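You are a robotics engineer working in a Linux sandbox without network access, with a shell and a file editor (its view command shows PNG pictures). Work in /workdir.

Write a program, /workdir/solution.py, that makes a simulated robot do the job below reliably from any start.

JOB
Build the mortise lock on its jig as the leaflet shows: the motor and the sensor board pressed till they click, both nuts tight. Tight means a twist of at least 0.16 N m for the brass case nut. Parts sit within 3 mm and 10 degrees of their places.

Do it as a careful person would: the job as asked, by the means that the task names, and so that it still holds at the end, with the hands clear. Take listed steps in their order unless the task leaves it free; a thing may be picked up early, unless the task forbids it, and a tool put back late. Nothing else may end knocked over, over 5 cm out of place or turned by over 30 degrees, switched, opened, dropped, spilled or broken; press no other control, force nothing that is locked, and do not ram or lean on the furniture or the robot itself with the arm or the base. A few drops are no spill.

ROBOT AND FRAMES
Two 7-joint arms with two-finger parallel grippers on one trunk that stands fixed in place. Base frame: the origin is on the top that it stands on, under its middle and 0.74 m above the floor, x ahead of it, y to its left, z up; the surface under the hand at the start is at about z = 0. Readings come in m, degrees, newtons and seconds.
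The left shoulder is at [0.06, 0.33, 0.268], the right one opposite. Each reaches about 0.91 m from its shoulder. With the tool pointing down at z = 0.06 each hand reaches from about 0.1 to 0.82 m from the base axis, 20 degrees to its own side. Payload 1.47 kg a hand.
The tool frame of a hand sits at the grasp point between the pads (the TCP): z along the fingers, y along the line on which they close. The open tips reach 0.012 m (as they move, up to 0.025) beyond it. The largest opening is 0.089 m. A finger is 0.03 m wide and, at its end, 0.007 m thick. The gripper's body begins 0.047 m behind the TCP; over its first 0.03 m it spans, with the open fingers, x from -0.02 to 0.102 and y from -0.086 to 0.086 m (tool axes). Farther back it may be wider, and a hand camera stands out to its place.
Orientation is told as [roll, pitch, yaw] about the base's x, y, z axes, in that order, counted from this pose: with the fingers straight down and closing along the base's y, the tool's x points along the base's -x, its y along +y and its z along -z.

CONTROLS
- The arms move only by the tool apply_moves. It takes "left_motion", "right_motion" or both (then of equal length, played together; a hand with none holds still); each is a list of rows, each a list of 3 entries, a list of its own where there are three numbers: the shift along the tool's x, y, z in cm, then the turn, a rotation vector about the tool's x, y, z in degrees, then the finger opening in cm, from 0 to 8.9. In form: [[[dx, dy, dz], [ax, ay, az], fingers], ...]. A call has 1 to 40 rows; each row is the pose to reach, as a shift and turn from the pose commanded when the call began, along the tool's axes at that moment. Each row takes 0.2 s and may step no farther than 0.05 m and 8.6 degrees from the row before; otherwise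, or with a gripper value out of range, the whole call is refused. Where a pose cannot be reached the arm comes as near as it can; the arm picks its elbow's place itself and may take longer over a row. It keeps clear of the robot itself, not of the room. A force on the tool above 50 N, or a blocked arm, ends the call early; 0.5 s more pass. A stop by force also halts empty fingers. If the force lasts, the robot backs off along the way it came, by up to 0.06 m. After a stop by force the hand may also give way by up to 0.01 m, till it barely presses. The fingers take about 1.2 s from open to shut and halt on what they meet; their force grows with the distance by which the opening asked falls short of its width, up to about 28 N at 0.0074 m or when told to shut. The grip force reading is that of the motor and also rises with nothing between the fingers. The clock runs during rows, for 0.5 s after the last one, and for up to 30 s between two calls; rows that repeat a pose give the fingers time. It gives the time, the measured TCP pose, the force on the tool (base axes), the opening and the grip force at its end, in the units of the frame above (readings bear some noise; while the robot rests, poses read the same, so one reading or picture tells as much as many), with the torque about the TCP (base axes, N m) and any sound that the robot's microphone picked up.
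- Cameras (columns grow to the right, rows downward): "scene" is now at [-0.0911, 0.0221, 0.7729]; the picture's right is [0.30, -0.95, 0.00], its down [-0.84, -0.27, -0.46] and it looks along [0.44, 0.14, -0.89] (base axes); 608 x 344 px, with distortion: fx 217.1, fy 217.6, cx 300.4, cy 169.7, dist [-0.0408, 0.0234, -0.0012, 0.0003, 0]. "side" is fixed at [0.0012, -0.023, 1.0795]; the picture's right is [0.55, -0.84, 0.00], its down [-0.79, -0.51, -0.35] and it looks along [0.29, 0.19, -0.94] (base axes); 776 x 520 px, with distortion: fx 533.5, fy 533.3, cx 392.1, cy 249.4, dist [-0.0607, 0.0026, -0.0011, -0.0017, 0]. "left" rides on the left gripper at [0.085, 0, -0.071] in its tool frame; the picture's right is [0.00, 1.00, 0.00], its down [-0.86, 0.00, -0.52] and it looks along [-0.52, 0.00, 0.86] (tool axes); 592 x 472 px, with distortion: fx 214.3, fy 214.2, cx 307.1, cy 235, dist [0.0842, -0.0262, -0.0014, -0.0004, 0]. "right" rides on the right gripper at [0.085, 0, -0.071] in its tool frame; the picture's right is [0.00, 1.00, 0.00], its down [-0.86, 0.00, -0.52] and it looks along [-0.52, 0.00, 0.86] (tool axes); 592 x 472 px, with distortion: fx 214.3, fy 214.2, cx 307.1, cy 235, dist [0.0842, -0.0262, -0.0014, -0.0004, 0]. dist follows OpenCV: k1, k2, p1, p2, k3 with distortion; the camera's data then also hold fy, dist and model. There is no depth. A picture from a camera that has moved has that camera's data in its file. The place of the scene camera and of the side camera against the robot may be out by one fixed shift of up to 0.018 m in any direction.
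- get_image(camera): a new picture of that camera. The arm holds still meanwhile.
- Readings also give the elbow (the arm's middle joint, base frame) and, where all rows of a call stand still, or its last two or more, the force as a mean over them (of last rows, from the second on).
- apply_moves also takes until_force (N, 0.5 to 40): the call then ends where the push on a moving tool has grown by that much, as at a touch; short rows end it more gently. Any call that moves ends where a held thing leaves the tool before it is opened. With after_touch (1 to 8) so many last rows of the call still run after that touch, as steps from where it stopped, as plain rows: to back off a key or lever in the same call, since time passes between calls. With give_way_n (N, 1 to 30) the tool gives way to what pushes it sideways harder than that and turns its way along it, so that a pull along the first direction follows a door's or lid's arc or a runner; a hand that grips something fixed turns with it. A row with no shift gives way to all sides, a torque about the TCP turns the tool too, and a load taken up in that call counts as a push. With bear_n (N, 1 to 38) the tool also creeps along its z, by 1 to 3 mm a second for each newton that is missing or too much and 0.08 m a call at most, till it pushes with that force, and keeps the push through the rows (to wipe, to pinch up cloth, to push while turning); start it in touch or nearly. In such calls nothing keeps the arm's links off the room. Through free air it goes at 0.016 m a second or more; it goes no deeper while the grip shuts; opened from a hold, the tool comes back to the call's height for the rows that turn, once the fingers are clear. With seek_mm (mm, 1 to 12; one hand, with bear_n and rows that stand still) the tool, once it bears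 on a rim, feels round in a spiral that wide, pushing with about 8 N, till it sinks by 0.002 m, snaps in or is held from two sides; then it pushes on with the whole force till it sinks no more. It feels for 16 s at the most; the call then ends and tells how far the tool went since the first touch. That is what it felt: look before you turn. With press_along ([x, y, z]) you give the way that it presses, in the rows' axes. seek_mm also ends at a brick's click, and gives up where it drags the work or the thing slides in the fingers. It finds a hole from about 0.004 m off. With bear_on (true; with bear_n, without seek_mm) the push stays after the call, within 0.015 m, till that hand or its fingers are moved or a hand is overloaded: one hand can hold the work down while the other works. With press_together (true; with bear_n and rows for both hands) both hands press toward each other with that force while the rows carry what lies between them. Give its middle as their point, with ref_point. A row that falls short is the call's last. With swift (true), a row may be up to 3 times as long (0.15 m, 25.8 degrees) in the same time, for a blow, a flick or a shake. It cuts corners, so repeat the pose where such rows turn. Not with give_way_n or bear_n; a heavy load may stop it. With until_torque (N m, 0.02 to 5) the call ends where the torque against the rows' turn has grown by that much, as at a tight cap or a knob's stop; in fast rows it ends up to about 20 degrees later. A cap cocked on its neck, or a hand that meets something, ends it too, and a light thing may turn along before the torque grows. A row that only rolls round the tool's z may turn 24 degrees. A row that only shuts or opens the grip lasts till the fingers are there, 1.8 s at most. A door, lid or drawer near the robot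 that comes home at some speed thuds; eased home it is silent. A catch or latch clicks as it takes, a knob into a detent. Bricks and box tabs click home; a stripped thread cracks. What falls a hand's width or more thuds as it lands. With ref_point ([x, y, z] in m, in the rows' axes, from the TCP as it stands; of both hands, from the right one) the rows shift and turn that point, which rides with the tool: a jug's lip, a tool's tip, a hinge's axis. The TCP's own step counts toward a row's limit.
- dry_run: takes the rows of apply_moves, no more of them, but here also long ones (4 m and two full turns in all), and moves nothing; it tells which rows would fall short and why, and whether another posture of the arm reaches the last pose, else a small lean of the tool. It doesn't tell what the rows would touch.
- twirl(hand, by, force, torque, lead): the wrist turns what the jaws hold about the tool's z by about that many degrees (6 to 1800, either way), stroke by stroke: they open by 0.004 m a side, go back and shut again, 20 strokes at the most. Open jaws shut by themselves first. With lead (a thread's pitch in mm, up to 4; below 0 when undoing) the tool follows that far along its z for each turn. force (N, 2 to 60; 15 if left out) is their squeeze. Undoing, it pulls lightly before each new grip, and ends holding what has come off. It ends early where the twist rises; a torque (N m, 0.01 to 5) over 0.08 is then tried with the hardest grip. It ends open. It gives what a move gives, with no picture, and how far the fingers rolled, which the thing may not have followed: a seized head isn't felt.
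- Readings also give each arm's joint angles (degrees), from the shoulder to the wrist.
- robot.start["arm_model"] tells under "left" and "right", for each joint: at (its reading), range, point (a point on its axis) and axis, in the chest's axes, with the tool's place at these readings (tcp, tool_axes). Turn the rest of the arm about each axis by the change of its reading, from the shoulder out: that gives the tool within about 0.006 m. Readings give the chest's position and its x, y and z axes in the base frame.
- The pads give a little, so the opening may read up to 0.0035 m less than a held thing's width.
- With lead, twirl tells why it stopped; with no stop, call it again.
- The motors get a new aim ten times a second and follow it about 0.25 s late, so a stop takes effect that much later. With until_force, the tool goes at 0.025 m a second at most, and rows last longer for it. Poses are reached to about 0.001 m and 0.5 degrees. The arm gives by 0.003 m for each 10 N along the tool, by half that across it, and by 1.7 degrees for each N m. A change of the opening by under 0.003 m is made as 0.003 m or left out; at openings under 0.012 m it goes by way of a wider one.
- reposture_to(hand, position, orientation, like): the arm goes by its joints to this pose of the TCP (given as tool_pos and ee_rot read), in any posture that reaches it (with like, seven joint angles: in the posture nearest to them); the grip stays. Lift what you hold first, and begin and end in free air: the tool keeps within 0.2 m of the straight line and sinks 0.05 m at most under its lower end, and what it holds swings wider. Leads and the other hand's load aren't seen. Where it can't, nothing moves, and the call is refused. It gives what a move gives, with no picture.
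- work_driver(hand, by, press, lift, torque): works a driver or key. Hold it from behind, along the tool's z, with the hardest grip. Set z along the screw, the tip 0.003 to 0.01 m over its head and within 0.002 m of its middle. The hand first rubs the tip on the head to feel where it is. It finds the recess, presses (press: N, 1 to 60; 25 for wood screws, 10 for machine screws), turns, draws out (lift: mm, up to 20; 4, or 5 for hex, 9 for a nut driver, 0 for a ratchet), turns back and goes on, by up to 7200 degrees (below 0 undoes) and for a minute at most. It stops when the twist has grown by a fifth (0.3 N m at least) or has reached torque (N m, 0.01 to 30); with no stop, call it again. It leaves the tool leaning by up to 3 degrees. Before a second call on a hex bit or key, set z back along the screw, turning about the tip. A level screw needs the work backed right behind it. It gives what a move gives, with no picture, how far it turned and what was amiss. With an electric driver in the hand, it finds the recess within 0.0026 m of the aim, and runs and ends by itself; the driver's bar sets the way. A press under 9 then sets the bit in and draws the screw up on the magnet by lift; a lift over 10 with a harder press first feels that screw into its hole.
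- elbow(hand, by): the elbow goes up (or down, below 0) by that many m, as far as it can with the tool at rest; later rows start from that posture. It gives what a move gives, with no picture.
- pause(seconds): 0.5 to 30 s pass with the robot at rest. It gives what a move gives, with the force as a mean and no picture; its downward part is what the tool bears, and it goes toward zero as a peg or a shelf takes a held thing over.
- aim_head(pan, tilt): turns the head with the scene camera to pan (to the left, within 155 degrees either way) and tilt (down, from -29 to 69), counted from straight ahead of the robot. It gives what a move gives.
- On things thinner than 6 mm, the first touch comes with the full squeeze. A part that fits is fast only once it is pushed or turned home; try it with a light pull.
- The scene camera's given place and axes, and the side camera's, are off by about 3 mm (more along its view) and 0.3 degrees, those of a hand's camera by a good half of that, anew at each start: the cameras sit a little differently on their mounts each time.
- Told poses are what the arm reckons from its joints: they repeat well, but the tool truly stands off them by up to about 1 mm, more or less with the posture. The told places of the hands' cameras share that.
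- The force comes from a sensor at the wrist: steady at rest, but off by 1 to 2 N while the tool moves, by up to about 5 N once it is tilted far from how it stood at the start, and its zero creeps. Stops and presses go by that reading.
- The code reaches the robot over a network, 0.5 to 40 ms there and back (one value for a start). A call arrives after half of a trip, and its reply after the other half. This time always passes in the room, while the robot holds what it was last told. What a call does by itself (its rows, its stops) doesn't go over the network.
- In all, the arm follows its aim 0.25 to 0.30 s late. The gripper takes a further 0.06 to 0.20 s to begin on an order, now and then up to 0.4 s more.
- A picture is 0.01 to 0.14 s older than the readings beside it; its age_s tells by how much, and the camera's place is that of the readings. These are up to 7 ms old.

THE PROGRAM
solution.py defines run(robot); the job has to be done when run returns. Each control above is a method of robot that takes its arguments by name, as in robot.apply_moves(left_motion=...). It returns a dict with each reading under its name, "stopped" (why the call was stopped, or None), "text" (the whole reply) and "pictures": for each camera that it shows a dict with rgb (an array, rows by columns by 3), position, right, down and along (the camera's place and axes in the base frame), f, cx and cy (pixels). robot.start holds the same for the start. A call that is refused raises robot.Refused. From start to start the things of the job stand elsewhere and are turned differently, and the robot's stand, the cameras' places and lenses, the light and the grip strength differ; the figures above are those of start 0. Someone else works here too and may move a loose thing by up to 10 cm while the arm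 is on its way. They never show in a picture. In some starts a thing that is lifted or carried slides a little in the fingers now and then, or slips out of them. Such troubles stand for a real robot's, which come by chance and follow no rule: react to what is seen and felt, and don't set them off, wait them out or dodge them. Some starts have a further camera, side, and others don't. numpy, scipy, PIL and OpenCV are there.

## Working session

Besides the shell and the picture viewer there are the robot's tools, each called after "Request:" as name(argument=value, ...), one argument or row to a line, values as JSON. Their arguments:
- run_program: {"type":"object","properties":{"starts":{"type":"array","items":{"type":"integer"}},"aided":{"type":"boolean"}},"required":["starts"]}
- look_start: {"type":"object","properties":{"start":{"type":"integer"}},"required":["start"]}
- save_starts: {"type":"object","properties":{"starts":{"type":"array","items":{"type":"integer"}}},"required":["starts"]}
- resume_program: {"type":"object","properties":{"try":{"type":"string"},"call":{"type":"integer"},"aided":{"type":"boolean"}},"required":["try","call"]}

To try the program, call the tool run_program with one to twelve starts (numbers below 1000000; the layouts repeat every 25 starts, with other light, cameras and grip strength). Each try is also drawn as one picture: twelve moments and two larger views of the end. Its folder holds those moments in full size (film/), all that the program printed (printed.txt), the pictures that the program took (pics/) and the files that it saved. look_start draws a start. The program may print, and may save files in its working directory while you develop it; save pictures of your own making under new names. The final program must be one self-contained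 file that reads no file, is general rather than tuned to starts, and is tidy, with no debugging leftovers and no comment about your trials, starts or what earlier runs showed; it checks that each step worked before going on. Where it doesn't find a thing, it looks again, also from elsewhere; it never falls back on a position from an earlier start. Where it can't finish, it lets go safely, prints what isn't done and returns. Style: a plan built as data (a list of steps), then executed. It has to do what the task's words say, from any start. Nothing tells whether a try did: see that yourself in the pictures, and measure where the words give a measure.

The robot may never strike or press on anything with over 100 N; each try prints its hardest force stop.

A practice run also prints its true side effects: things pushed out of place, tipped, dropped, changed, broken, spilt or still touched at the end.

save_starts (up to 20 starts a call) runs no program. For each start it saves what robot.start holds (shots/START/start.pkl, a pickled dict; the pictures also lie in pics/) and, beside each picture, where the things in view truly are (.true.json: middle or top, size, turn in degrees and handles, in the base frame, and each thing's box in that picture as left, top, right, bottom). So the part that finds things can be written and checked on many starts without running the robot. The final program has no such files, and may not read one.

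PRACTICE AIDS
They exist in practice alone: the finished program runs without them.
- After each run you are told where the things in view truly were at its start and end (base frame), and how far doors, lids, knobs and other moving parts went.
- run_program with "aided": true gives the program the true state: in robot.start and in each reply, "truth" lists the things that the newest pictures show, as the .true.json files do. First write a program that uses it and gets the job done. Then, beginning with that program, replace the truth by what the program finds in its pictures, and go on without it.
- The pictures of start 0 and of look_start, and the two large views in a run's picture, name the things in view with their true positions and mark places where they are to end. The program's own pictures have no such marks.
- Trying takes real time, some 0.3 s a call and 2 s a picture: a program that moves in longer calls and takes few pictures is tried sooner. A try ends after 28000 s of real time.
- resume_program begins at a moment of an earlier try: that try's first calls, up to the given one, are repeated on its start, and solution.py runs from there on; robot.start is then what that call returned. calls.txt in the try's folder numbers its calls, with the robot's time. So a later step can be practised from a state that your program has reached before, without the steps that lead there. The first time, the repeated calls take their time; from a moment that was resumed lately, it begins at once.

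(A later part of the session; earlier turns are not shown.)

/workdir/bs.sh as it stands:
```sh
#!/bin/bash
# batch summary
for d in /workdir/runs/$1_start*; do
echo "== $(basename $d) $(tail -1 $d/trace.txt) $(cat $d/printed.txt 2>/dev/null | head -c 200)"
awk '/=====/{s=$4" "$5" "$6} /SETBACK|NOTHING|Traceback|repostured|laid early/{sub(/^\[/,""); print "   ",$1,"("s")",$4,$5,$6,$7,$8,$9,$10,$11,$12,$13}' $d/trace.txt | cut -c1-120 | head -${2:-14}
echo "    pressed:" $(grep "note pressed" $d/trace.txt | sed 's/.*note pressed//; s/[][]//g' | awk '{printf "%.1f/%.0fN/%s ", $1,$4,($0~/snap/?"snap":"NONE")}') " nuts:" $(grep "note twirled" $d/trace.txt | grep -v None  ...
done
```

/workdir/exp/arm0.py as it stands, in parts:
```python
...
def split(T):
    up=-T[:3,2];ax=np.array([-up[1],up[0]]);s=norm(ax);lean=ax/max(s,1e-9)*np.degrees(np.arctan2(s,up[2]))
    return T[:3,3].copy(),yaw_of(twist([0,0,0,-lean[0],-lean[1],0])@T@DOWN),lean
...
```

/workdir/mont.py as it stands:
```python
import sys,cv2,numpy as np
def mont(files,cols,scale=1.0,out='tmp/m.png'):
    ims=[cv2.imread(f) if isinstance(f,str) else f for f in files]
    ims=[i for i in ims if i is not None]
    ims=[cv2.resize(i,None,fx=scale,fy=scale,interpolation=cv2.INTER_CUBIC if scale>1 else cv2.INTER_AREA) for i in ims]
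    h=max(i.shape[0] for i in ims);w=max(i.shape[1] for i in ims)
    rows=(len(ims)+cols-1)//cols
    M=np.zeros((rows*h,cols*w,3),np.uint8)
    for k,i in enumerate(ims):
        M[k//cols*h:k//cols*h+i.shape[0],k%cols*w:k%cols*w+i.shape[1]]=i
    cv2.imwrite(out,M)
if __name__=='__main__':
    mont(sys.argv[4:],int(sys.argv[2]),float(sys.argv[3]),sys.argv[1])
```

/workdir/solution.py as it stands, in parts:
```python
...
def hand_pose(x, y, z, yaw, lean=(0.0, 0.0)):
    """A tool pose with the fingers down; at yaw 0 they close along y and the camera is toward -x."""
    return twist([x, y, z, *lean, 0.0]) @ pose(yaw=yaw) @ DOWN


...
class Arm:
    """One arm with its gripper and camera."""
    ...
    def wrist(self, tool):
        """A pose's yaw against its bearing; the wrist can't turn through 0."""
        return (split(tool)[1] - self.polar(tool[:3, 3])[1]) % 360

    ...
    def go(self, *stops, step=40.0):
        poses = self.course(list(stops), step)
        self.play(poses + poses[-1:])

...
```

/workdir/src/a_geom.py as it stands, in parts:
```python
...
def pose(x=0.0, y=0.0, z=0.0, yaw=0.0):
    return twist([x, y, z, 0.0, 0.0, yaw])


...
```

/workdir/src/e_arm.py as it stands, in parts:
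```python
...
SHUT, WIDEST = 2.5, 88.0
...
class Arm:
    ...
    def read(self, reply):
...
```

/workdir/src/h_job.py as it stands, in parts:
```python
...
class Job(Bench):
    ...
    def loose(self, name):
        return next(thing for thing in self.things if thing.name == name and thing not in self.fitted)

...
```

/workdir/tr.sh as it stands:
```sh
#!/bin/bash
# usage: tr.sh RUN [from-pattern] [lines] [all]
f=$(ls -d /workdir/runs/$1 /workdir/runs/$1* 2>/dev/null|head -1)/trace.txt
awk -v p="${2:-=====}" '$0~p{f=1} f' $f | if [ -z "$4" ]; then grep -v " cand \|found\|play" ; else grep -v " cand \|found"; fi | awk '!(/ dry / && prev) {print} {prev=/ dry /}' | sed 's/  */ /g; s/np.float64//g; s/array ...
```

```bash
cd /workdir; ./bs.sh 041 12; ./tr.sh 041_start20 "=====" 75 all
```

```text
== 041_start18 [845 1342s] end cpu 236 mem 421 The spring is fitted, at attempt 2.
The latch bolt is fitted, at attempt 1.
The dead bolt is fitted, at attempt 1.
The follower is fitted, at attempt 1.
The brass tumbler is fitted, at attempt 1.
The 
    115 (0 spring 0) early 0.2 [332.55 467.25 0.22 0.18 179.87] hand [332.6 466.2
    513 (8 motor 6) early -0.1 [ 198.06 -21.83 -0.06 0.22 -149.79] hand [185.4
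    pressed: 1.0/19N/snap 0.9/29N/snap  nuts: 22.0/2143/tight 22.2/2146/tight  heard: 2 'heard': 'snap'
== 041_start20 [1152 1661s] end cpu 187 mem 408 Setback: the spring does not go into its seat.
Setback: the spring does not go into its seat.
Setback: the spring does not go into its seat.
Setback: the spring does not go into its seat.
Setback: the
    114 (0 spring 0) early 0.4 [214.63 513.37 0.31 3.4 59.94] hand [ 213.3
    173 (0 spring 2) early -0.2 [354.69 314.45 -0.2 0.2 120.21] hand [ 357.7
    244 (0 spring 3) early -0.1 [354.31 314.06 -0.16 0.25 120.22] hand [ 357.9
    315 (0 spring 4) early -0.3 [355.17 313.45 -0.28 0.01 -60.01] hand [ 358.7
    386 (0 spring 5) early 0.0 [354.76 313.95 -0. 0.11 -60.13] hand [ 358.4
    457 (0 spring 6) early 0.4 [355.44 313.48 0.4 0.23 120.09] hand [ 359.1
    580 (2 dead bolt) early -0.0 [127.55 559.48 0.01 0.21 -30.28] hand [132.1 582.2
    pressed: 0.6/22N/snap 0.8/15N/snap  nuts: 21.1/2146/tight 21.7/2160/tight  heard: 2 'heard': 'snap'
== 041_start22 [897 1334s] end cpu 196 mem 409 The spring is fitted, at attempt 1.
Setback: the latch bolt slipped in the fingers.
The latch bolt is fitted, at attempt 3.
The dead bolt is fitted, at attempt 1.
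The follower is fitted, at attempt 1.
    178 (1 latch bolt) early 1.5 [ 318.13 376.21 6.85 24.08 -119.63] hand [
    469 (8 motor 1) early 0.2 [ 297.3 -332.27 0.22 0.1 150.27] hand [
    710 (12 sleeve 0) early -0.1 [302.01 337.01 -0.06 0.22 67.47] hand [307.3 336.9
    pressed: 1.2/20N/snap 1.4/21N/snap  nuts: 21.4/2144/tight 20.8/2147/tight  heard: 2 'heard': 'snap'
[90 106s] ===== 0 spring 0 cpu 33
[92 131s] play right 23 [ 329.3 -400.4 249.5 165.1 0.32] miss [-0.57 0.57 0.5 -0.1 ] F [ 0. -0.2 0.6] w 88.8
[94 132s] way left cost 2.33 open 35.4 [ 152.21 425.22 29.78 -113.41 15. ] [ 152.21 425.22 59.78 -113.41 15. ]
[98 137s] play left 11 [ 193.2 395.7 64.9 -113.41 14.7 ] miss [ 0.47 -0.66 -0.07 -0.01] F [ 0. -0.1 0.2] w 36.0
[101 138s] play left 3 [ 154.6 432.7 59.8 -113.31 15.2 ] miss [-0.23 -0.78 0.04 -0.11] F [ 0.1 0. -0.1] w 36.0
[102 138s] see spring m 0.79 c 0.53 [150.95 423.22 0. 0. 67.18] d [ 0. -0. 0. 0. -0. 0.01] err [-0.05 -0.78 -0.5 -0.82 0. ]
[103 141s] play left 8 {'until_force': 4.0} [ 152.4 426.3 35.7 -112.8 15.1] miss [ 0.47 0.14 -0.04 -0.02] F [ 0. -0.3 0.1] w 36.0
[104 142s] play left 5 {'until_force': 4.0} [ 151.7 424.9 29.3 -112.91 15.1 ] miss [0.61 0.04 0.33 0.08] F [-0.2 -0.1 0.1] w 36.0
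[105 144s] gripped 25.6 of 25.399999999999995 [-0.4 0. 0.2] 28.0
[106 144s] held m 0.46 n 90 [-0.02 -0. -0. -0. 0. 0.44] err [-0.08 -0.83 -0.49 -0.27 0. ]
[107 145s] play left 3 {'until_force': 12} [ 151.7 424.5 37.8 -112.8 15.1] miss [-0.06 0.18 -0.15 -0.04] F [-0.2 0. -0.1] w 25.6
[108 146s] play left 3 [ 151.6 424.7 60.1 -112.81 15.2 ] miss [ 0.01 0.01 -0.48 -0.04] F [0.1 0. 0. ] w 25.6
[111 149s] play left 4 [ 213.4 511.8 59.7 -119.51 3.71] miss [ 0.29 -0.01 -0.64 -0.04] F [-0.1 0. 0.1] w 25.6
[112 149s] vacant 628 taken 0.00
[113 152s] play left 7 {'until_force': 4.0} [ 213.3 511.7 35.4 -119.49 3.51] miss [ 0.18 -0.05 -0.33 -0.04] F [-0.1 0.1 0. ] w 25.6
[114 153s] play left 6 {'until_force': 4.0} stopped in row 6 (left hand): the force on the tool changed by as much as was asked; the c [ 213.3 511.2 29.5 -119.6 3.4] miss [-0.36 0.19 -1.9 0.
[114 153s] laid early 0.4 [214.63 513.37 0.31 3.4 59.94] hand [ 213.3 511.2 29.5 -119.6 3.4]
[116 156s] play left 4 [ 214. 511.5 35.3 -119.5 3.6] miss [-0.02 0.66 0.18 -0.04] F [-0.1 0. -0.1] w 29.6
[117 157s] play left 3 [ 214.1 513. 61.8 -119.5 3.6] miss [-0.37 -0.2 -0.35 -0.03] F [-0.1 0. 0. ] w 29.6
[117 157s] ===== 0 spring 1 cpu 38
[118 157s] way left cost 3.47 open 20.8 [218.08 511.87 27.08 150. 0. ] [ 229.48 239.25 42.08 -179.95 0. ]
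[122 162s] play left 13 [162. 544.4 56.9 149.7 0.1] miss [ 0.17 -0.14 0.18 0.3 ] F [0.3 0.2 0. ] w 20.4
[126 165s] play left 3 [218.3 511.5 56.7 149.8 0. ] miss [0.38 0.2 0.38 0.2 ] F [-0.1 0.1 0. ] w 20.4
[127 165s] see spring m 0.76 c 0.84 [214.48 515.04 -0. 0. 60.46] d [ 0. -0. -0. -0. -0. -0.01] err [-0.52 0.04 -0.5 -0.54 2. ]
[128 167s] play left 7 {'until_force': 4.0} [217.6 513.8 33.2 150.3 0. ] miss [-0.67 -0.46 -0.12 0.16] F [0. 0. 0.1] w 20.4
[129 168s] play left 5 {'until_force': 4.0} [217.6 513.6 27.3 150.3 0. ] miss [-0.57 -0.29 -0.22 0.16] F [0.2 0.1 0. ] w 20.4
[130 170s] gripped 11.2 of 10.8 [0. 0.2 0.1] 27.7
[131 170s] held m 0.70 n 28 [-0.01 0.01 0. 0. 0. -0.2 ] err [-0.39 0.29 -0.5 0.5 0. ]
[132 171s] play left 2 {'until_force': 12} [217.8 513.3 35.2 150.3 0. ] miss [-0.08 -0.04 -0.05 0.11] F [-0.1 0. -0.2] w 11.2
[133 172s] play left 3 [217.5 513.1 56.8 150.3 0. ] miss [-0.24 0.28 0.35 0.11] F [-0.2 0. -0.1] w 11.2
[136 175s] play left 11 [ 209.6 190. 79.5 -179.9 0.14] miss [ 0.81 -0.69 -0.2 -0.25] F [ 0.1 0. -0.2] w 11.2
[140 178s] play left 3 [ 230.1 239.2 79.2 -179.9 0.1] miss [ 1.19 0.06 0.1 -0.25] F [-0.3 0.1 0.2] w 11.2
[141 178s] jig m 0.73 [253.74 169.32 15.12 0. -0.23 -90.1 ]
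[141 178s] held m 0.58 n 56 [-0. 0. -0. -0. -0.02 -0.02] err [-0.37 0.17 -0.59 0.31 0. ]
[141 178s] slid? 0.58 -> 0.78 px 1.5 [-0.02 0.02 -0.69 0. 8.41 0.04]
[142 180s] play left 24 {'until_force': 5} [230. 239. 78.3 179.6 0.14] miss [ 1.01 0.37 -32.4 0.08] F [0. 0.2 0.1] w 11.2
[142 180s] lowered False [ 0.42 0.95 36.01 -0.16 0.18 179.92] [0. 0.2 0.1]
[143 181s] play left 22 {'until_force': 10} [230. 239. 78.3 179.6 0.14] miss [ 1.01 0.37 -32.4 0.08] F [0. 0.1 0.3] w 11.2
[143 181s] lowered False [ 0.42 0.95 36.01 -0.16 0.18 179.92] [0. 0.1 0.3]
[144 182s] play left 2 [229.6 239.1 82.2 179.6 0.14] miss [-0.4 -0.1 0.1 0. ] F [-0.2 0. 0. ] w 11.2
[145 183s] play left 26 {'until_force': 5} [228.2 240.1 81.8 179.6 0.14] miss [ -0.39 -0.72 -35.9 0.08] F [-0.1 0.1 0. ] w 11.2
[145 183s] lowered False [ -0.68 -0.85 39.51 -0.16 0.18 179.92] [-0.1 0.1 0. ]
[146 184s] play left 24 {'until_force': 10} [228.2 240.1 81.8 179.6 0.14] miss [ -0.39 -0.72 -35.9 0.08] F [-0.1 0. 0.2] w 11.2
[146 184s] lowered False [ -0.68 -0.85 39.51 -0.16 0.18 179.92] [-0.1 0. 0.2]
[147 185s] play left 2 [228.7 239.8 85.2 179.6 0.14] miss [0.5 0.3 0.6 0. ] F [-0.2 0.1 -0.1] w 11.2
[148 187s] play left 29 {'until_force': 5} [ 229.1 238.1 79.8 -179.9 0.41] miss [ 0.12 0.47 -33.9 -0.42] F [ 0. -0.1 0.2] w 11.2
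[148 187s] lowered False [ 1.25 0.29 37.48 -0.16 0.6 -179.58] [ 0. -0.1 0.2]
[149 189s] play left 23 {'until_force': 10} [ 229.2 238. 79.9 -179.9 0.41] miss [ 0.22 0.57 -34. -0.42] F [0. 0. 0.1] w 11.2
[149 189s] lowered False [ 1.35 0.39 37.58 -0.16 0.6 -179.58] [0. 0. 0.1]
[150 190s] play left 2 [ 228.9 238.3 83.7 -179.9 0.41] miss [-0.3 -0.3 0.2 -0. ] F [ 0. 0.1 -0.2] w 11.2
[151 192s] play left 28 {'until_force': 5} [228.8 240.2 79. 179.6 0.14] miss [ -0.19 -0.02 -33.1 0.08] F [-0.1 0.1 0.2] w 11.2
[151 192s] lowered False [ -0.78 -0.25 36.71 -0.16 0.18 179.92] [-0.1 0.1 0.2]
[152 193s] play left 23 {'until_force': 10} [228.8 240.2 79. 179.6 0.14] miss [ -0.19 -0.02 -33.1 0.08] F [-0.2 0. 0. ] w 11.2
[152 193s] lowered False [ -0.78 -0.25 36.71 -0.16 0.18 179.92] [-0.2 0. 0. ]
[153 194s] play left 2 [229. 240.3 82.9 179.6 0.14] miss [ 0.2 -0.1 0.1 0. ] F [-0.1 0. -0.1] w 11.2
[154 195s] play left 26 {'until_force': 5} [228.2 239.1 80.6 179.6 0.14] miss [ 0.21 0.28 -34.7 0.08] F [0. 0.2 0.1] w 11.2
[154 195s] lowered False [ 0.32 -0.85 38.31 -0.16 0.18 179.92] [0. 0.2 0.1]
[155 197s] play left 24 {'until_force': 10} [228.3 239.1 80.6 179.6 0.14] miss [ 0.31 0.28 -34.7 0.08] F [ 0. 0.1 -0.1] w 11.2
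[155 197s] lowered False [ 0.32 -0.75 38.31 -0.16 0.18 179.92] [ 0. 0.1 -0.1]
[156 198s] play left 2 [227.8 239.5 84.7 179.6 0.14] miss [-0.5 -0.4 -0.1 0. ] F [-0.2 0.2 -0.1] w 11.2
[157 200s] play left 28 {'until_force': 5} [229.7 239.9 77.8 179.6 0.3] miss [ -0.09 -0.53 -31.9 0.08] F [-0.1 0.3 0.2] w 11.2
[157 200s] lowered False [ -0.67 0.69 35.51 0.47 0.02 179.92] [-0.1 0.3 0.2]
[158 201s] play left 22 {'until_force': 10} [229.7 239.9 77.8 179.6 0.3] miss [ -0.09 -0.53 -31.9 0.08] F [0. 0.1 0.3] w 11.2
[158 201s] lowered False [ -0.67 0.69 35.51 0.47 0.02 179.92] [0. 0.1 0.3]
[159 202s] play left 2 [229.9 239.3 81.8 179.6 0.3] miss [ 0.2 0.6 -0. 0. ] F [-0.2 0. 0. ] w 11.2
[160 204s] play left 26 {'until_force': 5} [228.6 237.7 79.3 179.6 0.3] miss [ -0.08 0.08 -33.4 0.08] F [-0.1 0.1 0. ] w 11.2
[160 204s] lowered False [ 1.53 -0.4 37.01 0.47 0.02 179.92] [-0.1 0.1 0. ]
[161 205s] play left 23 {'until_force': 10} [228.7 237.7 79.4 179.6 0.3] miss [ 0.02 0.08 -33.5 0.08] F [-0.2 0.2 0.1] w 11.2
[161 205s] lowered False [ 1.53 -0.3 37.11 0.47 0.02 179.92] [-0.2 0.2 0.1]
[162 206s] play left 2 [229.2 237.4 83.3 179.6 0.32] miss [ 0.5 0.3 0.1 -0. ] F [-0.1 0.1 0. ] w 11.2
[163 208s] play left 29 {'until_force': 5} [228.1 240.9 83. 179.6 0.28] miss [ -0.59 0.08 -37.1 0.08] F [-0.1 0.1 -0.2] w 11.2
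[163 208s] lowered False [ -1.43 -0.81 40.69 -0.32 -0.29 179.92] [-0.1 0.1 -0.2]
[164 209s] play left 25 {'until_force': 10} [228.1 240.9 83. 179.6 0.28] miss [ -0.59 0.08 -37.1 0.08] F [ 0.2 -0.1 0. ] w 11.2
[164 209s] lowered False [ -1.43 -0.81 40.69 -0.32 -0.29 179.92] [ 0.2 -0.1 0. ]
[165 210s] play left 2 [228.7 240.6 87.4 179.6 0.28] miss [ 0.6 0.3 -0.4 0. ] F [0.1 0. 0.1] w 11.2
```

```bash
cd /workdir && ./tr.sh 041_start18 "===== 8 motor 0" 70 | cut -c1-210
```

```text
[397 451s] ===== 8 motor 0 cpu 56
[398 451s] way left cost 2.36 open 30.0 [142.81 45.25 31.49 128.83 0. ] [283.73 90.17 46.49 179.87 0. ]
[406 457s] see motor m 0.74 c 0.43 [ 77.74 69.3 -0. 0. -136.88] d [ 0. -0.01 -0. 0. 0. -0. ] err [-0.13 0.15 -0.55 0.12 0. ]
[406 457s] ===== 8 motor 1 cpu 56
[409 469s] way right cost 3.44 open 48.3 [ 84.1 91.76 24.46 -136.88 0. ] [ 84.1 91.76 54.46 -136.88 0. ]
[411 470s] dry right hand would fall short: row 9 (row 9: the arm would meet the robot's body; short by 0.008 m and 0.0 degrees; another posture of the arm reaches the last pose)
[412 470s] ===== 8 motor 2 cpu 64
[423 484s] examined motor [77.87 69.15 7.45] worth 0.62 m 0.68 s 1.26 c 0.91 sh 1.58 su 0.95 [ 77.87 67.82 0.34 0.9 -137.26] err [ 0.13 -1.35 -0.22 -0.26 0. ] TRUE [(([78., 69., 8.]), 0)] ne
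[426 503s] way left cost 3.47 open 72.8 [ 77.36 66.95 23.88 -137.26 15. ] [ 77.36 66.95 53.88 -137.26 15. ]
[428 504s] ===== 8 motor 3 cpu 79
[435 514s] examined motor [78.13 67.65 7.45] worth 0.65 m 0.75 s 1.17 c 0.90 sh 1.47 su 0.92 [ 76.72 68.37 -0.57 0.89 -137.35] err [-1.05 -0.72 -1.12 -0.35 0. ] TRUE [(([78., 69., 8.]), 0)] 
[436 514s] way left cost 1.81 open 18.0 [432.2 582.86 80.77 97.47 0. ] [432.2 582.86 110.77 97.47 0. ]
[445 532s] see bar m 0.70 c 0.49 [433.13 578.84 8. 0. 1.69] d [ 0. -0. -0. 0. 0. 0.02] err [ 0.13 -1.16 -0. 91.69 0. ]
[445 532s] ===== 8 motor 4 cpu 87
[446 532s] way left cost 1.80 open 18.0 [433.13 578.84 80.77 91.69 0. ] [433.13 578.84 110.77 91.69 0. ]
[453 535s] see bar m 0.71 c 0.45 [433.04 578.48 8. 0. -0.58] d [-0. -0. -0. -0. 0. -0.04] err [ 0.04 -1.52 -0. 89.42 0. ]
[456 540s] gripped 8.0 of 8 [-0.1 0. -0.2] 27.4
[457 540s] held m 0.38 n 77 [ 0.06 0.02 0. -0. -0. -0.03] err [ 0.08 -1.65 0. 89.63 0. ]
[460 542s] way left cost -2.13 open 0.0 [ 92.69 26.14 59.17 -140.48 42.06] [ 92.69 26.14 89.17 -140.48 42.06]
[475 604s] ===== 8 motor 5 cpu 167
[480 614s] examined motor [76.95 68.28 7.45] worth 0.60 m 0.70 s 1.29 c 0.89 sh 1.48 su 0.91 [ 117.4 106.46 -0.39 2.36 -132.26] err [-0.66 0.1 -0.95 1.74 0. ] TRUE [(([118., 106., 8.]), 0)] 
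[481 614s] way left cost 1.72 open 29.4 [ 98.29 123.41 26.9 137.74 0. ] [ 98.29 123.41 56.9 137.74 0. ]
[483 631s] ===== 8 motor 6 cpu 184
[489 636s] examined motor [117.34 106.1 7.45] worth 0.63 m 0.72 s 1.31 c 0.87 sh 1.54 su 0.92 [ 116.89 106.47 -0.56 1.22 -132.66] err [-1.03 0.19 -1.11 1.34 0. ] TRUE [(([118., 106., 8.]), 0
[492 656s] way right cost 2.33 open 29.4 [ 98.04 123.63 26.9 -42.66 0. ] [ 98.04 123.63 56.9 -42.66 0. ]
[501 665s] see motor m 0.64 c 0.88 [ 117.98 104.7 0. 0. -132.49] d [-0. -0. 0. 0. 0. 0.03] err [ 0.13 -1.43 -0.55 1.51 0. ]
[504 670s] gripped 19.9 of 19.4 [0.1 0.2 0.5] 28.0
[505 670s] held m 0.70 n 226 [-0.26 0. -0. -0. -0. -0.7 ] err [ 0.96 -0.9 -0.55 0.21 0. ]
[511 676s] vacant 385 taken 0.00
[513 680s] laid early -0.1 [ 198.06 -21.83 -0.06 0.22 -149.79] hand [185.4 0.1 26.8 -60.7 0.22]
[516 684s] ===== 8 motor 7 cpu 202
[520 689s] way left cost 2.53 open 30.0 [191.7 -11.81 31.49 120. 0. ] [283.73 90.17 46.49 179.87 0. ]
[528 698s] see motor m 0.63 c 0.84 [ 196.32 -20.33 0. 0. -148.96] d [0.01 0.01 0. 0. 0. 0.04] err [-0.57 0.5 -0.55 2.04 0. ]
[531 703s] gripped 19.9 of 20 [ 0.1 0.1 -0.3] 28.2
[532 703s] held m 0.64 n 263 [-0.02 0.08 -0. -0. -0. -0.58] err [-0.69 0.45 -0.55 0.58 0. ]
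[542 710s] jig m 0.71 [303.74 169.16 14.94 -0.31 0.1 -90.06]
[542 710s] held m 0.62 n 523 [-0.12 -0.01 -0.12 -0. 0.15 -0.16] err [-1.05 0.62 0. 1.05 0. ]
[542 710s] slid? 0.62 -> 0.69 px 0.7 [ 0.04 -0. -0.69 -0. -0.27 -0.22]
[543 716s] lowered True [-0.48 -0.15 3.23 0.05 0.2 0.1 ] [-0.6 0.4 -1. ]
[544 717s] lowered True [-0.38 0. 1.25 0.15 0.2 0.1 ] [0.1 0.8 0.7]
[550 726s] note press touch 2.241360134997855 [0.2 0. 0.1]
[554 731s] extra apply_moves {'heard': 'snap'}
[554 731s] note pressed 0.9413601349978578 [-7.1 6.4 28.6] snap
[555 734s] ===== 9 black gear 0 cpu 204
[556 734s] way left cost 4.89 open 23.8 [ 366.37 -114.64 35.96 120. 0. ] [319.24 112.94 50.96 74.94 0. ]
[565 742s] see black gear m 0.57 c 0.80 [ 368.84 -119.91 0. 0. 0. ] d [ 0.02 -0.02 0. -0. -0. 0. ] err [ -1.16 -0.91 0. 124. 0. ]
[568 747s] gripped 13.3 of 13.8 [ 0.1 -0.1 -0.4] 27.8
[569 747s] held m 0.51 n 164 [-0.14 0.02 -0. 0. 0. 0. ] err [ -0.57 0.01 0. 124. 0. ]
[579 755s] jig m 0.72 [303.67 169.44 15.2 -0.41 0.27 -90.12]
[579 755s] held m 0.49 n 333 [-0.02 0.01 -0.01 -0. -0.06 0. ] err [ -0.8 -0.07 0.5 124.8 0. ]
[579 755s] slid? 0.49 -> 0.53 px 0.3 [-0.2 0.03 -0.05 -0. -1.39 0. ]
[580 762s] lowered True [-0.23 0.58 0.1 0.04 0.05 45.02] [ 0. -0.1 0. ]
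[590 769s] check black gear m 0.56 [ 0.4 0.47 0.7 0.21 -0.49 0. ] err [-1.02 -0.92 0.7 79.88 0. ]
[590 769s] ===== 10 white gear 0 cpu 208
[591 769s] way left cost 1.69 open 23.8 [145.85 123.25 35.96 105. 0. ] [289.68 124.25 50.96 164.88 0. ]
[600 780s] see white gear m 0.69 c 0.88 [146.97 120.85 0. 0. -0. ] d [ 0. 0. 0. -0. 0. -0.] err [ -0.03 -0.15 0. 145. 0. ]
[603 785s] gripped 13.3 of 13.8 [-0.3 0.1 -0.4] 27.6
[604 785s] held m 0.61 n 195 [ 0.03 0.06 0. 0. -0. 0. ] err [ -0.84 -0.39 0. 145. 0. ]
[614 793s] jig m 0.70 [303.66 169.12 14.91 -0.19 0.02 -90.09]
[614 793s] held m 0.51 n 394 [-0.11 0.06 -0.08 0. 0.13 0. ] err [ -0.45 -0.24 0.4 144.9 0. ]
[614 793s] slid? 0.51 -> 0.61 px 0.7 [-0.11 0.23 -0.5 0. 0.84 0. ]
[615 800s] lowered True [ 0.04 0.08 -0.13 -0.27 0.1 149.99] [0.1 0.2 0.2]
[625 807s] check white gear m 0.65 [ 0.53 -0.01 0.18 0.36 -0.53 0. ] err [-0.48 -0.32 0.18 -6.09 0. ]
[625 807s] ===== 11 sleeve 0 cpu 213
[626 807s] way left cost 2.44 open 22.9 [ 443.86 297.38 34.94 -180. 0. ] [332.71 205.08 49.94 179.91 0. ]
[634 817s] see sleeve m 0.86 c 0.60 [449.31 297.64 0. 0. -0. ] d [-0. 0. 0. 0. 0. -0.] err [ -0.69 -1.36 0. -108. 0. ]
[637 823s] gripped 12.3 of 12.9 [ 0.1 0.4 -0.3] 27.7
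[638 823s] held m 0.42 n 96 [-0.1 0.02 -0. 0. 0. 0. ] err [ -0.79 -0.08 0. -109. 0. ]
[647 829s] jig m 0.70 [303.85 169.09 14.94 -0.1 0.05 -90.12]
[647 829s] held m 0.62 n 192 [-0.07 0.05 -0.06 0. 0.19 0. ] err [ 0.34 0.07 0.08 -109. 0. ]
```

```bash
cd /workdir && ./tr.sh 041_start20 "===== 7 sensor board 0" 12 | cut -c1-230; ./tr.sh 041_start22 "===== 8 motor 0" 12 | cut -c1-230; grep -a " dry " runs/041_start20/trace.txt | cut -c1-330 | head -8;  grep -a "way " runs/041_start20/trace.txt | cut -c1-200 | head -9
```

```text
[772 926s] ===== 7 sensor board 0 cpu 140
[773 926s] way left cost 3.76 open 35.2 [108.87 -34.46 32.68 113.59 0. ] [286.29 122.98 47.68 -0.08 0. ]
[775 928s] ===== 7 sensor board 1 cpu 141
[785 938s] examined sensor board [105.44 -27.34 7.05] worth 0.70 m 0.72 s 1.37 c 0.62 sh 1.81 su 1.00 [105.05 -26.64 0.07 0.62 23.38] TRUE [] next [0.34, 0.32]
[788 950s] way right cost 4.71 open 35.2 [108.41 -33.72 32.68 -66.62 0. ] [286.29 122.98 47.68 179.92 0. ]
[797 958s] see sensor board m 0.66 c 0.68 [105.2 -27.26 -0. 0. 23.91] d [ 0. 0. -0. -0. -0. -0.] 
[800 964s] gripped 25.6 of 25.2 [-0.1 -1.1 1.1] 27.9
[801 964s] held m 0.68 n 220 [-0.16 -0.05 -0. -0. 0. 0.06] 
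[811 972s] jig m 0.71 [253.74 169.52 14.99 -0.23 0.09 -89.88]
[811 972s] held m 0.66 n 439 [ 0.15 0.05 0.11 0. -0.41 0.19] 
[811 972s] slid? 0.66 -> 0.74 px 0.8 [ 0.11 0.15 0.47 0. -0.26 0.38]
[812 979s] lowered True [-0.54 -0.51 1.3 0.09 0. 0.12] [-0.5 -0.6 1.5]
[438 502s] ===== 8 motor 0 cpu 86
[439 502s] way right cost 2.47 open 30.0 [ 65.54 -135.41 31.49 -26.01 0. ] [284.11 90.8 46.49 0.03 0. ]
[448 511s] see motor m 0.63 c 0.91 [ 76.41 -139.99 0. 0. -114.19] d [-0. -0. 0. 0. 0. -0.01] err [ 0.6 -0.07 -0.55 0.81 0. ]
[451 516s] gripped 20.0 of 20 [ 0. -0.7 0.3] 27.5
[452 516s] held m 0.66 n 251 [-0.23 -0.02 -0. -0. 0. -0.87] err [ 0.92 1.08 -0.55 0.67 0. ]
[455 518s] ===== 8 motor 1 cpu 88
[467 531s] vacant 365 taken 0.00
[469 535s] laid early 0.2 [ 297.3 -332.27 0.22 0.1 150.27] hand [ 303.3 -321.8 31.5 -120.6 0.1]
[484 551s] examined motor [ 296.61 -332.39 7.45] worth 0.63 m 0.66 s 1.42 c 0.95 sh 1.62 su 0.94 [ 297.1 -332.12 0.6 0.75 148.82] err [-0.02 -0.38 0.05 -0.18 0. ] TRUE [(([ 297., -332., 8.])
[485 551s] way right cost 2.60 open 30.0 [ 303.3 -321.95 31.49 -121.18 0. ] [284.11 90.8 46.49 0.03 0. ]
[494 574s] see motor m 0.63 c 0.90 [ 297.04 -332.77 0. 0. 147.71] d [ 0. -0. 0. 0. -0. 0.01] err [-0.07 -0.94 -0.55 -1.29 0. ]
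[497 579s] gripped 20.0 of 20 [-0.2 -0.4 0.4] 28.1
[505 645s]   dry left hand would fall short: row 1 (row 1: joint 2, 4 at its end (1 is at the shoulder); short by 0.021 m and 0.0 degrees; another posture of the arm reaches the last pose)
[506 645s]   dry left hand would fall short: row 2, 3 (row 2: joint 2, 4 at its end (1 is at the shoulder); short by 0.012 m and 0.0 degrees; another posture of the arm reaches the last pose)
[507 645s]   dry left hand would fall short: row 3 (row 3: joint 2, 4 at its end (1 is at the shoulder); short by 0.023 m and 0.0 degrees; another posture of the arm reaches the last pose)
[508 645s]   dry left hand would fall short: row 3 (row 3: joint 2, 4 at its end (1 is at the shoulder); short by 0.022 m and 0.0 degrees; another posture of the arm reaches the last pose)
[509 645s]   dry left hand would fall short: row 5 (row 5: joint 2, 4 at its end (1 is at the shoulder); short by 0.024 m and 0.0 degrees; another posture of the arm reaches the last pose)
[510 645s]   dry left hand would fall short: row 5 (row 5: joint 2, 4 at its end (1 is at the shoulder); short by 0.025 m and 0.0 degrees; another posture of the arm reaches the last pose)
[511 645s]   dry left hand would fall short: row 7 (row 7: joint 2, 4 at its end (1 is at the shoulder); short by 0.024 m and 0.0 degrees; another posture of the arm reaches the last pose)
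[512 645s]   dry left hand would fall short: row 5 (row 5: joint 2, 4 at its end (1 is at the shoulder); short by 0.015 m and 2.0 degrees; another posture of the arm reaches the last pose)
[94 132s] way left cost 2.33 open 35.4 [ 152.21  425.22   29.78 -113.41   15.  ] [ 152.21  425.22   59.78 -113.41   15.  ]
[118 157s] way left cost 3.47 open 20.8 [218.08 511.87  27.08 150.     0.  ] [ 229.48  239.25   42.08 -179.95    0.  ]
[190 237s] way left cost 3.61 open 20.8 [ 358.34  316.27   27.08 -150.1     0.  ] [229.57 239.37  42.08 179.9    0.  ]
[261 328s] way left cost 3.61 open 20.8 [ 357.71  315.98   27.08 -150.83    0.  ] [229.47 239.43  42.08 179.9    0.  ]
[332 418s] way left cost 3.61 open 20.8 [ 358.82  315.21   27.08 -151.03    0.  ] [229.47 239.38  42.08 179.87   0.  ]
[403 509s] way left cost 3.61 open 20.8 [ 358.79  315.7    27.08 -151.03    0.  ] [229.5  239.23  42.08 179.87   0.  ]
[474 601s] way left cost 3.61 open 20.8 [ 358.7   315.52   27.08 -150.51    0.  ] [229.35 239.42  42.08 179.9    0.  ]
[521 650s] way right cost 4.38 open 34.0 [ 366.93  251.55   30.92 -177.92    0.  ] [284.97 239.17  45.92  -0.08   0.  ]
[559 705s] way left cost 3.80 open 54.1 [ 161.6   208.84   33.03 -163.56   15.  ] [ 161.6   208.84   63.03 -163.56   15.  ]
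```

```bash
cd /workdir && python - <<'E'
L=[l.split() for l in open('runs/038_start22/calls.txt')]
ab={'apply_moves':'m','get_image':'I','elbow':'e','dry_run':'d','twirl':'T','reposture_to':'R'}
out='';prev=0
for l in L[295:640]:
    n,t,k=int(l[0]),float(l[1]),l[3]
    extra=' '.join(l[4:])
    if k=='get_image': out+=f' I{n}@{t:.0f}'
    elif k=='apply_moves': out+=f' m{t-prev:.1f}'+(f'[{extra}]' if extra else '')
    else: out+=ab.get(k,k)
    prev=t
print(out)
E
```

```text
d m1.2 I298@306 m4.8 m1.2 m1.3 m1.2 m1.3d m1.0 I306@317d m1.2 I309@318d m1.1dd m2.9e I316@323d m1.9 I319@325 m3.0 m1.3 m1.2 I323@331 m1.0 m1.1dd m1.7 m1.5d m1.5 m1.8d m3.0e I336@344d m3.2e I340@348d m3.2e I344@352d m1.5d m3.7e m1.5 m1.3d m1.8d m2.2d m0.9R m1.5d m3.2e I363@378d m3.1e I367@382d m3.1e I371@386d m1.6d m3.1e m1.5 m1.3 m1.6 m1.5d m1.7d m2.2d m1.0R m2.0d m3.2e I392@415d m3.1e I396@419d m3.1e I400@423d m4.8ed m1.6d m6.9e m1.6 m1.5 m1.6 m1.2d m1.8d m6.5ed m3.1e I421@463d m3.2e I425@467d m3.2e I429@471d m1.7d m3.6e m1.6 m1.3 m1.2 m0.9d m1.8 m1.9d m2.9e I445@495d m3.1e I449@499d m3.1e I453@504d m1.5d m3.3e m1.5 m1.6 m1.1 I462@527 m1.0 m1.1dd m1.4 I468@531 m2.0 m1.9 m0.9 m1.4 m1.1 m1.7d m2.9e I478@544d m3.1e I482@548d m3.1e I486@552d m1.5dd m3.3e I493@563d m1.1 I496@565 m2.2 m1.8 m1.1 I500@570 m1.0 m1.1dd m2.5e I507@576d m1.1 I510@577 m4.2 m1.1 m1.4 m1.1 m1.2d m1.0 I518@587d m1.1 I521@588d m4.9ed m1.3dd m3.5e I531@600d m1.1 I534@601 m2.4 m1.5 m1.4 I538@606 m1.0 m1.1dd m3.6e I545@613d m1.1 I548@614 m6.8 m1.5 m1.4 m1.1 m1.4 m1.5 m1.9 m1.4 m1.3 m1.4 m2.7d m1.3dd m5.4e I566@644d m1.1 I569@646 m2.4 m1.4 m1.1 I573@651 m1.2 m1.1dd m1.5dddddddd m3.4 m1.0d m1.5 m1.8d m1.6 I594@669d m3.1e I598@674d m3.2e I602@678d m1.5dd m4.5e I609@693d m1.3 I612@695 m2.1 m1.5 m1.4 I616@700 m1.0 m1.1dd m4.0e I623@707d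 m1.1 I626@708 m6.1 m1.3 m1.4 m1.3 m1.2 m1.2 m1.3 m1.9 m1.3 m1.4 m1.3 m1.3 m2.6d
```

View /workdir/runs/038_start22/film.png

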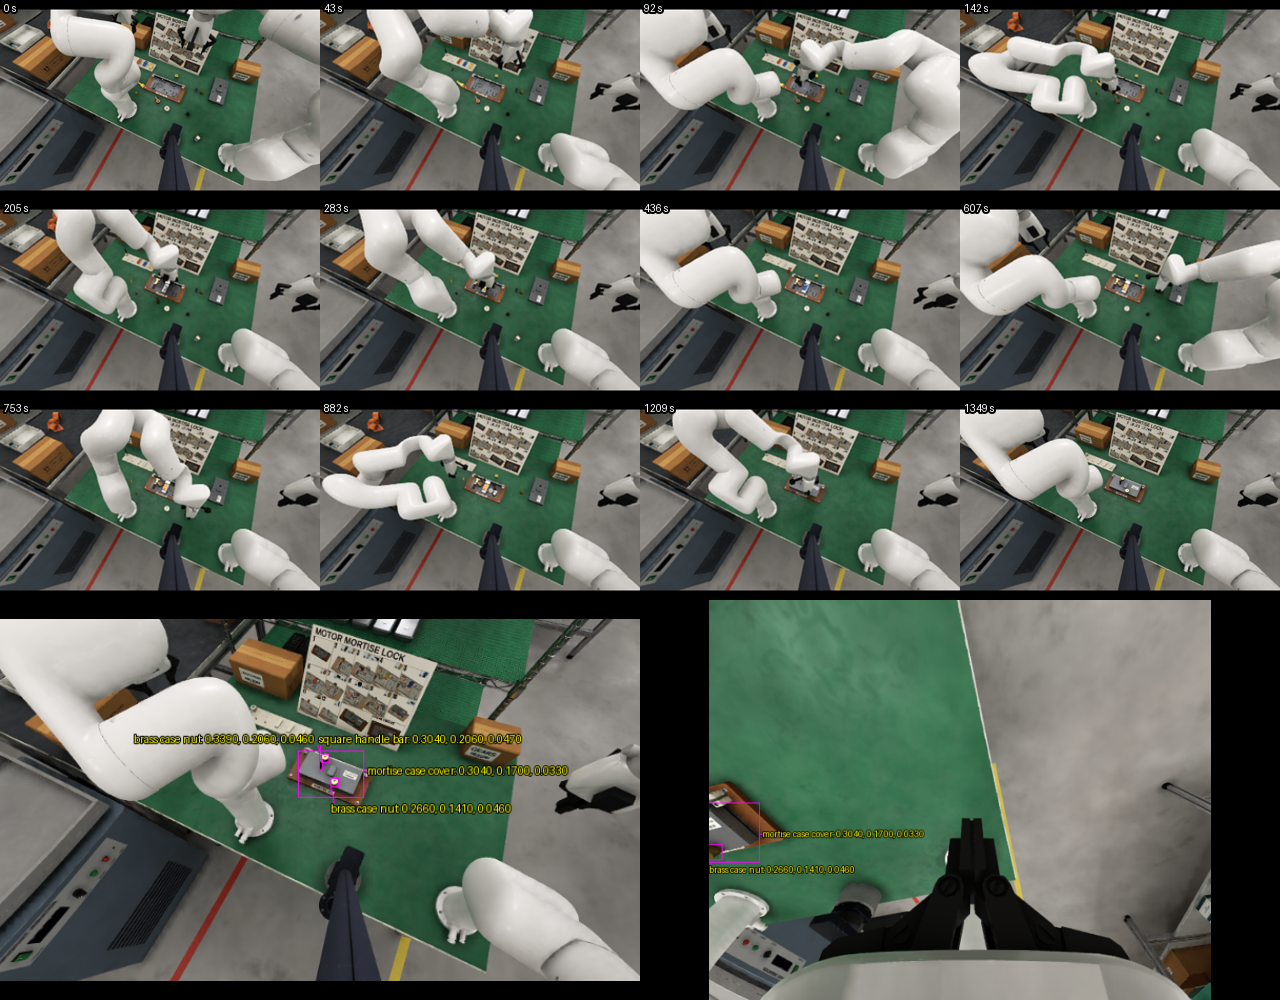

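```bash
cd /workdir && cp tmp/final_036.py solution.py && cat >> solution.py <<'E'


def run(robot):
    print(robot.start['text'][:400])
    arm = Arm(robot, 'left')
    print(split(arm.tool))
    (x, y, z), yaw, _ = split(arm.tool)
    for turn in (0, 90, 180):
        s = 1 if arm.wrist(arm.tool) < 180 or turn == 0 else -1
        if turn == 0:
            sign = 1 if arm.wrist(arm.tool) < 180 else -1
        arm.go(hand_pose(x, y, z, yaw + sign * turn))
        r = robot.get_image(camera='left')
    for t in r.get('truth', []):
        if 'tumbler' in str(t):
            print(t)
E
```

```text
(no output)
```

Request:
resume_program(
  try="038_start22",
  call=344,
  aided=true,
)

```text
start 22: the program ran to its end; ended at 359 s after 6 calls; force stops 0; side effects: none; picture: runs/042_start22/film.png
truly, at the start (base frame, m): brass latch bolt middle [0.259, 0.34, 0.009], turned 166.0 degrees; red bolt spring middle [0.348, 0.456, 0.006], turned 97.0 degrees; bronze follower middle [0.196, 0.18, 0.01], turned -128.0 degrees; steel dead bolt middle [0.205, 0.492, 0.009], turned -25.0 degrees; brass tumbler plate middle [0.428, 0.339, 0.018], turned -92.0 degrees; blue tumbler plate middle [0.43, 0.391, 0.018], turned -92.0 degrees; copper tumbler plate middle [0.432, 0.443, 0.018], turned -92.0 degrees; large white gear middle [0.169, 0.098, 0.008], turned 66.0 degrees; small black gear middle [0.19, -0.039, 0.008], turned -22.0 degrees; yellow spacer sleeve middle [0.183, 0.329, 0.01], turned 152.0 degrees; yellow spacer sleeve middle [0.25, 0.408, 0.01], turned -87.0 degrees; mortise case cover middle [0.438, -0.177, 0.014], turned -180.0 degrees; square handle bar middle [0.454, 0.566, 0.04], turned -92.0 degrees; brass case nut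 middle [0.425, 0.132, 0.009], turned -100.0 degrees; brass case nut middle [0.376, -0.074, 0.009], turned 164.0 degrees; worm drive motor middle [0.076, -0.14, 0.008], turned -115.0 degrees
truly, at the end (base frame, m): brass latch bolt middle [0.321, 0.24, 0.024], turned -90.0 degrees; red bolt spring middle [0.276, 0.239, 0.021], turned 90.0 degrees; bronze follower middle [0.303, 0.219, 0.025], turned -90.0 degrees; steel dead bolt middle [0.309, 0.166, 0.024], turned -90.0 degrees; brass tumbler plate middle [0.3, 0.168, 0.021], turned -90.0 degrees; blue tumbler plate middle [0.3, 0.168, 0.025], turned -90.0 degrees; copper tumbler plate middle [0.388, 0.339, 0.011], turned -91.0 degrees; large white gear middle [0.169, 0.098, 0.008], turned 66.0 degrees; small black gear middle [0.19, -0.039, 0.008], turned -22.0 degrees; yellow spacer sleeve middle [0.183, 0.329, 0.01], turned 152.0 degrees; yellow spacer sleeve middle [0.25, 0.408, 0.01], turned -87.0 degrees; mortise case cover middle [0.438, -0.177, 0.014], turned -180.0 degrees; square handle bar middle [0.454, 0.566, 0.04], turned -92.0 degrees; brass case nut middle [0.425, 0.132, 0.009], turned -100.0 degrees; brass case nut middle [0.376, -0.074, 0.009], turned 164.0 degrees; worm drive motor middle [0.076, -0.14, 0.008], turned -115.0 degrees
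taken
(array([380.1, 278. , 101.7]), np.float64(80.8000872665069), array([-0.11470165, -0.08272557]))
{'name': 'brass tumbler plate', 'centre': [0.3, 0.168, 0.021], 'size': [0.026, 0.048, 0.004], 'yaw': -90.0, 'tilt': 0, 'foot_top_z': [0.019, 0.023]}
{'name': 'blue tumbler plate', 'centre': [0.3, 0.168, 0.025], 'size': [0.026, 0.048, 0.004], 'yaw': -90.0, 'tilt': 0, 'foot_top_z': [0.023, 0.027]}
{'name': 'copper tumbler plate', 'centre': [0.388, 0.339, 0.011], 'size': [0.026, 0.048, 0.004], 'yaw': -91.0, 'tilt': 21, 'foot_top_z': [0.0, 0.021]}
```

```bash
cd /workdir && ls runs/042_start22/pics; python - <<'E'
import glob,cv2
from mont import mont
fs=sorted(glob.glob('runs/042_start22/pics/*left.png'))
mont(fs[-3:],3,0.85)
E
```

```text
381_left.json
381_left.png
383_left.json
383_left.png
385_left.json
385_left.png
387_left.json
387_left.png
```

View /workdir/tmp/m.png

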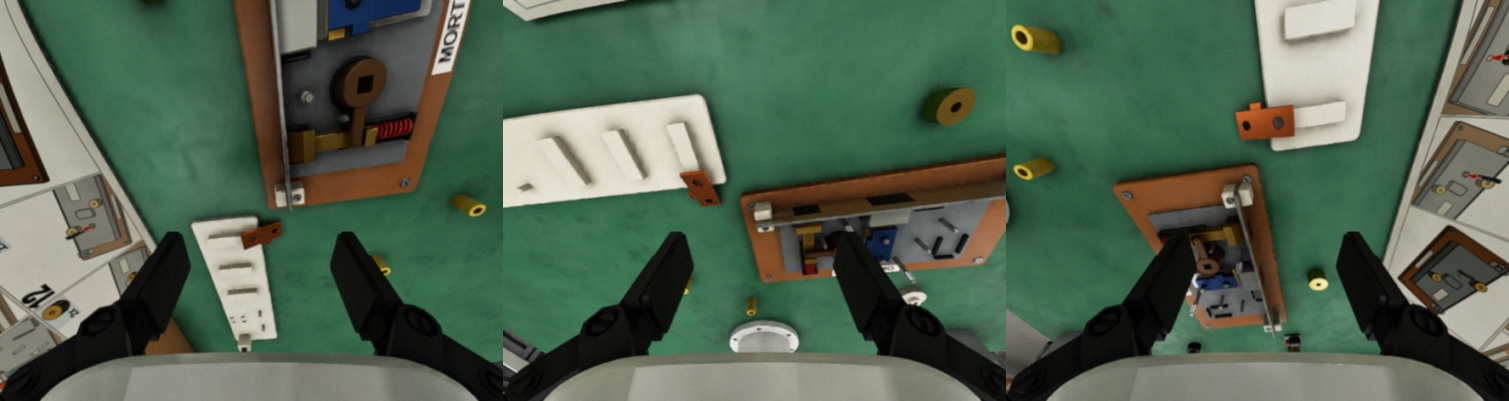

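```bash
cd /workdir && cat build.py; grep -n "def run" -A45 dev.py | head -90; ls runs/041_start22/*.pkl | tr '\n' ' '; grep -a "===== 6" runs/041_start22/trace.txt
```

```text
import sys,glob,re
src=''.join(open(f).read() for f in sorted(glob.glob('/workdir/src/*.py')))
if sys.argv[1]=='final':
    src=re.sub(r'^ *trace\(.*\)\n','',src,flags=re.M)
else:
    kw=dict(a.split('=') for a in sys.argv[2:])
    src+=f"\nRESUME={kw.get('resume')!r}\nSTOP={kw.get('stop',99)}\nHOOK={kw.get('hook')!r}\n"+open('/workdir/exp/devtrace.py').read()
compile(src,'solution.py','exec');open('/workdir/solution.py','w').write(src);print(len(src.splitlines()),'lines')
runs/041_start22/state_0090.pkl runs/041_start22/state_0127.pkl runs/041_start22/state_0146.pkl runs/041_start22/state_0181.pkl runs/041_start22/state_0227.pkl runs/041_start22/state_0260.pkl runs/041_start22/state_0294.pkl runs/041_start22/state_0329.pkl runs/041_start22/state_0364.pkl runs/041_start22/state_0399.pkl runs/041_start22/state_0438.pkl runs/041_start22/state_0455.pkl runs/041_start22/state_0503.pkl runs/041_start22/state_0534.pkl runs/041_start22/state_0585.pkl runs/041_start22/state_0622.pkl runs/041_start22/state_0656.pkl runs/041_start22/state_0689.pkl runs/041_start22/state_0713.pkl runs/041_start22/state_0747.pkl runs/041_start22/state_0782.pkl runs/041_start22/state_0820.pkl runs/041_start22/state_0858.pkl runs/041_start22/views.pkl [364 420s] ===== 6 copper tumbler 0 cpu 82
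```

```bash
cd /workdir && sed -n '/^def run\|^_run\|RESUME/,$p' exp/devtrace.py | head -70; ls exp/*hook* tmp/*hook* 2>/dev/null
```

```text
_run = run
if HOOK: exec(open(HOOK).read())
def run(robot):
    robot = _Robot(robot)
    try:
        if RESUME:
            st = _pickle.load(open(RESUME, 'rb')); job = Job(robot); _S['calls'] = st['calls']
            job.__dict__.update({k: v for k, v in st['job'].items() if k != 'robot'})
            job.fixed = [Thing(d['name'], pose=d['pose'], tall=d['tall']) for d in st['fixed']]
            order = []
            for d in st['things']:
                t = next(t for t in job.things if t.name == d['name'] and t not in order); order.append(t); t.__dict__.update({k: d[k] for k in ('pose', 'foot', 'last')})
            for arm, d in zip(job.arms, st['arms']): arm.__dict__.update({k: v for k, v in d.items() if k != 'robot'})
            job.fitted = {order[i]: T for i, T in st['fitted'].items()}; job.working = None if st['working'] is None else job.arms[st['working']]
            if 'hook' in globals(): hook(job)
            for step in PLAN[st['index']:STOP]: job.build(step)
            job.withdraw()
        else:
            del PLAN[STOP:]; _run(robot)
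    except Exception:
        import traceback; _p(traceback.format_exc()); print(traceback.format_exc()[-600:])
    _flush(); import resource; _p('end', f'cpu {_time.process_time():.0f} mem {resource.getrusage(0).ru_maxrss >> 10}')
```

```bash
cd /workdir && cat > tmp/hook22.py <<'E'
def hook(job):
    for arm in job.arms:
        arm.read(job.robot.start); arm.aim, arm.gap = arm.tool, WIDEST
    part = job.loose('copper tumbler')
    part.pose, part.last = None, pose(380, 278, 40, -90)
E
python build.py dev stop=7 resume=/workdir/runs/041_start22/state_0364.pkl hook=/workdir/tmp/hook22.py
```

```text
2191 lines
```

Request:
resume_program(
  try="038_start22",
  call=344,
  aided=true,
)

```text
start 22: the program ran to its end; ended at 590 s after 151 calls; force stops 0; side effects: none; picture: runs/043_start22/film.png
truly, at the start (base frame, m): brass latch bolt middle [0.259, 0.34, 0.009], turned 166.0 degrees; red bolt spring middle [0.348, 0.456, 0.006], turned 97.0 degrees; bronze follower middle [0.196, 0.18, 0.01], turned -128.0 degrees; steel dead bolt middle [0.205, 0.492, 0.009], turned -25.0 degrees; brass tumbler plate middle [0.428, 0.339, 0.018], turned -92.0 degrees; blue tumbler plate middle [0.43, 0.391, 0.018], turned -92.0 degrees; copper tumbler plate middle [0.432, 0.443, 0.018], turned -92.0 degrees; large white gear middle [0.169, 0.098, 0.008], turned 66.0 degrees; small black gear middle [0.19, -0.039, 0.008], turned -22.0 degrees; yellow spacer sleeve middle [0.183, 0.329, 0.01], turned 152.0 degrees; yellow spacer sleeve middle [0.25, 0.408, 0.01], turned -87.0 degrees; mortise case cover middle [0.438, -0.177, 0.014], turned -180.0 degrees; square handle bar middle [0.454, 0.566, 0.04], turned -92.0 degrees; brass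 case nut middle [0.425, 0.132, 0.009], turned -100.0 degrees; brass case nut middle [0.376, -0.074, 0.009], turned 164.0 degrees; worm drive motor middle [0.076, -0.14, 0.008], turned -115.0 degrees
truly, at the end (base frame, m): brass latch bolt middle [0.321, 0.24, 0.024], turned -90.0 degrees; red bolt spring middle [0.276, 0.239, 0.021], turned 90.0 degrees; bronze follower middle [0.303, 0.219, 0.025], turned -90.0 degrees; steel dead bolt middle [0.309, 0.166, 0.024], turned -90.0 degrees; brass tumbler plate middle [0.3, 0.168, 0.021], turned -90.0 degrees; blue tumbler plate middle [0.3, 0.168, 0.025], turned -90.0 degrees; copper tumbler plate middle [0.3, 0.168, 0.029], turned -90.0 degrees; large white gear middle [0.169, 0.098, 0.008], turned 66.0 degrees; small black gear middle [0.19, -0.039, 0.008], turned -22.0 degrees; yellow spacer sleeve middle [0.183, 0.329, 0.01], turned 152.0 degrees; yellow spacer sleeve middle [0.25, 0.408, 0.01], turned -87.0 degrees; mortise case cover middle [0.438, -0.177, 0.014], turned -180.0 degrees; square handle bar middle [0.454, 0.566, 0.04], turned -92.0 degrees; brass case nut middle [0.425, 0.132, 0.009], turned -100.0 degrees; brass case nut middle [0.376, -0.074, 0.009], turned 164.0 degrees; worm drive motor middle [0.076, -0.14, 0.008], turned -115.0 degrees
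Setback: the fingers met something over the copper tumbler.
Setback: the copper tumbler is not rightly between the fingers.
The copper tumbler is fitted, at attempt 4.
```

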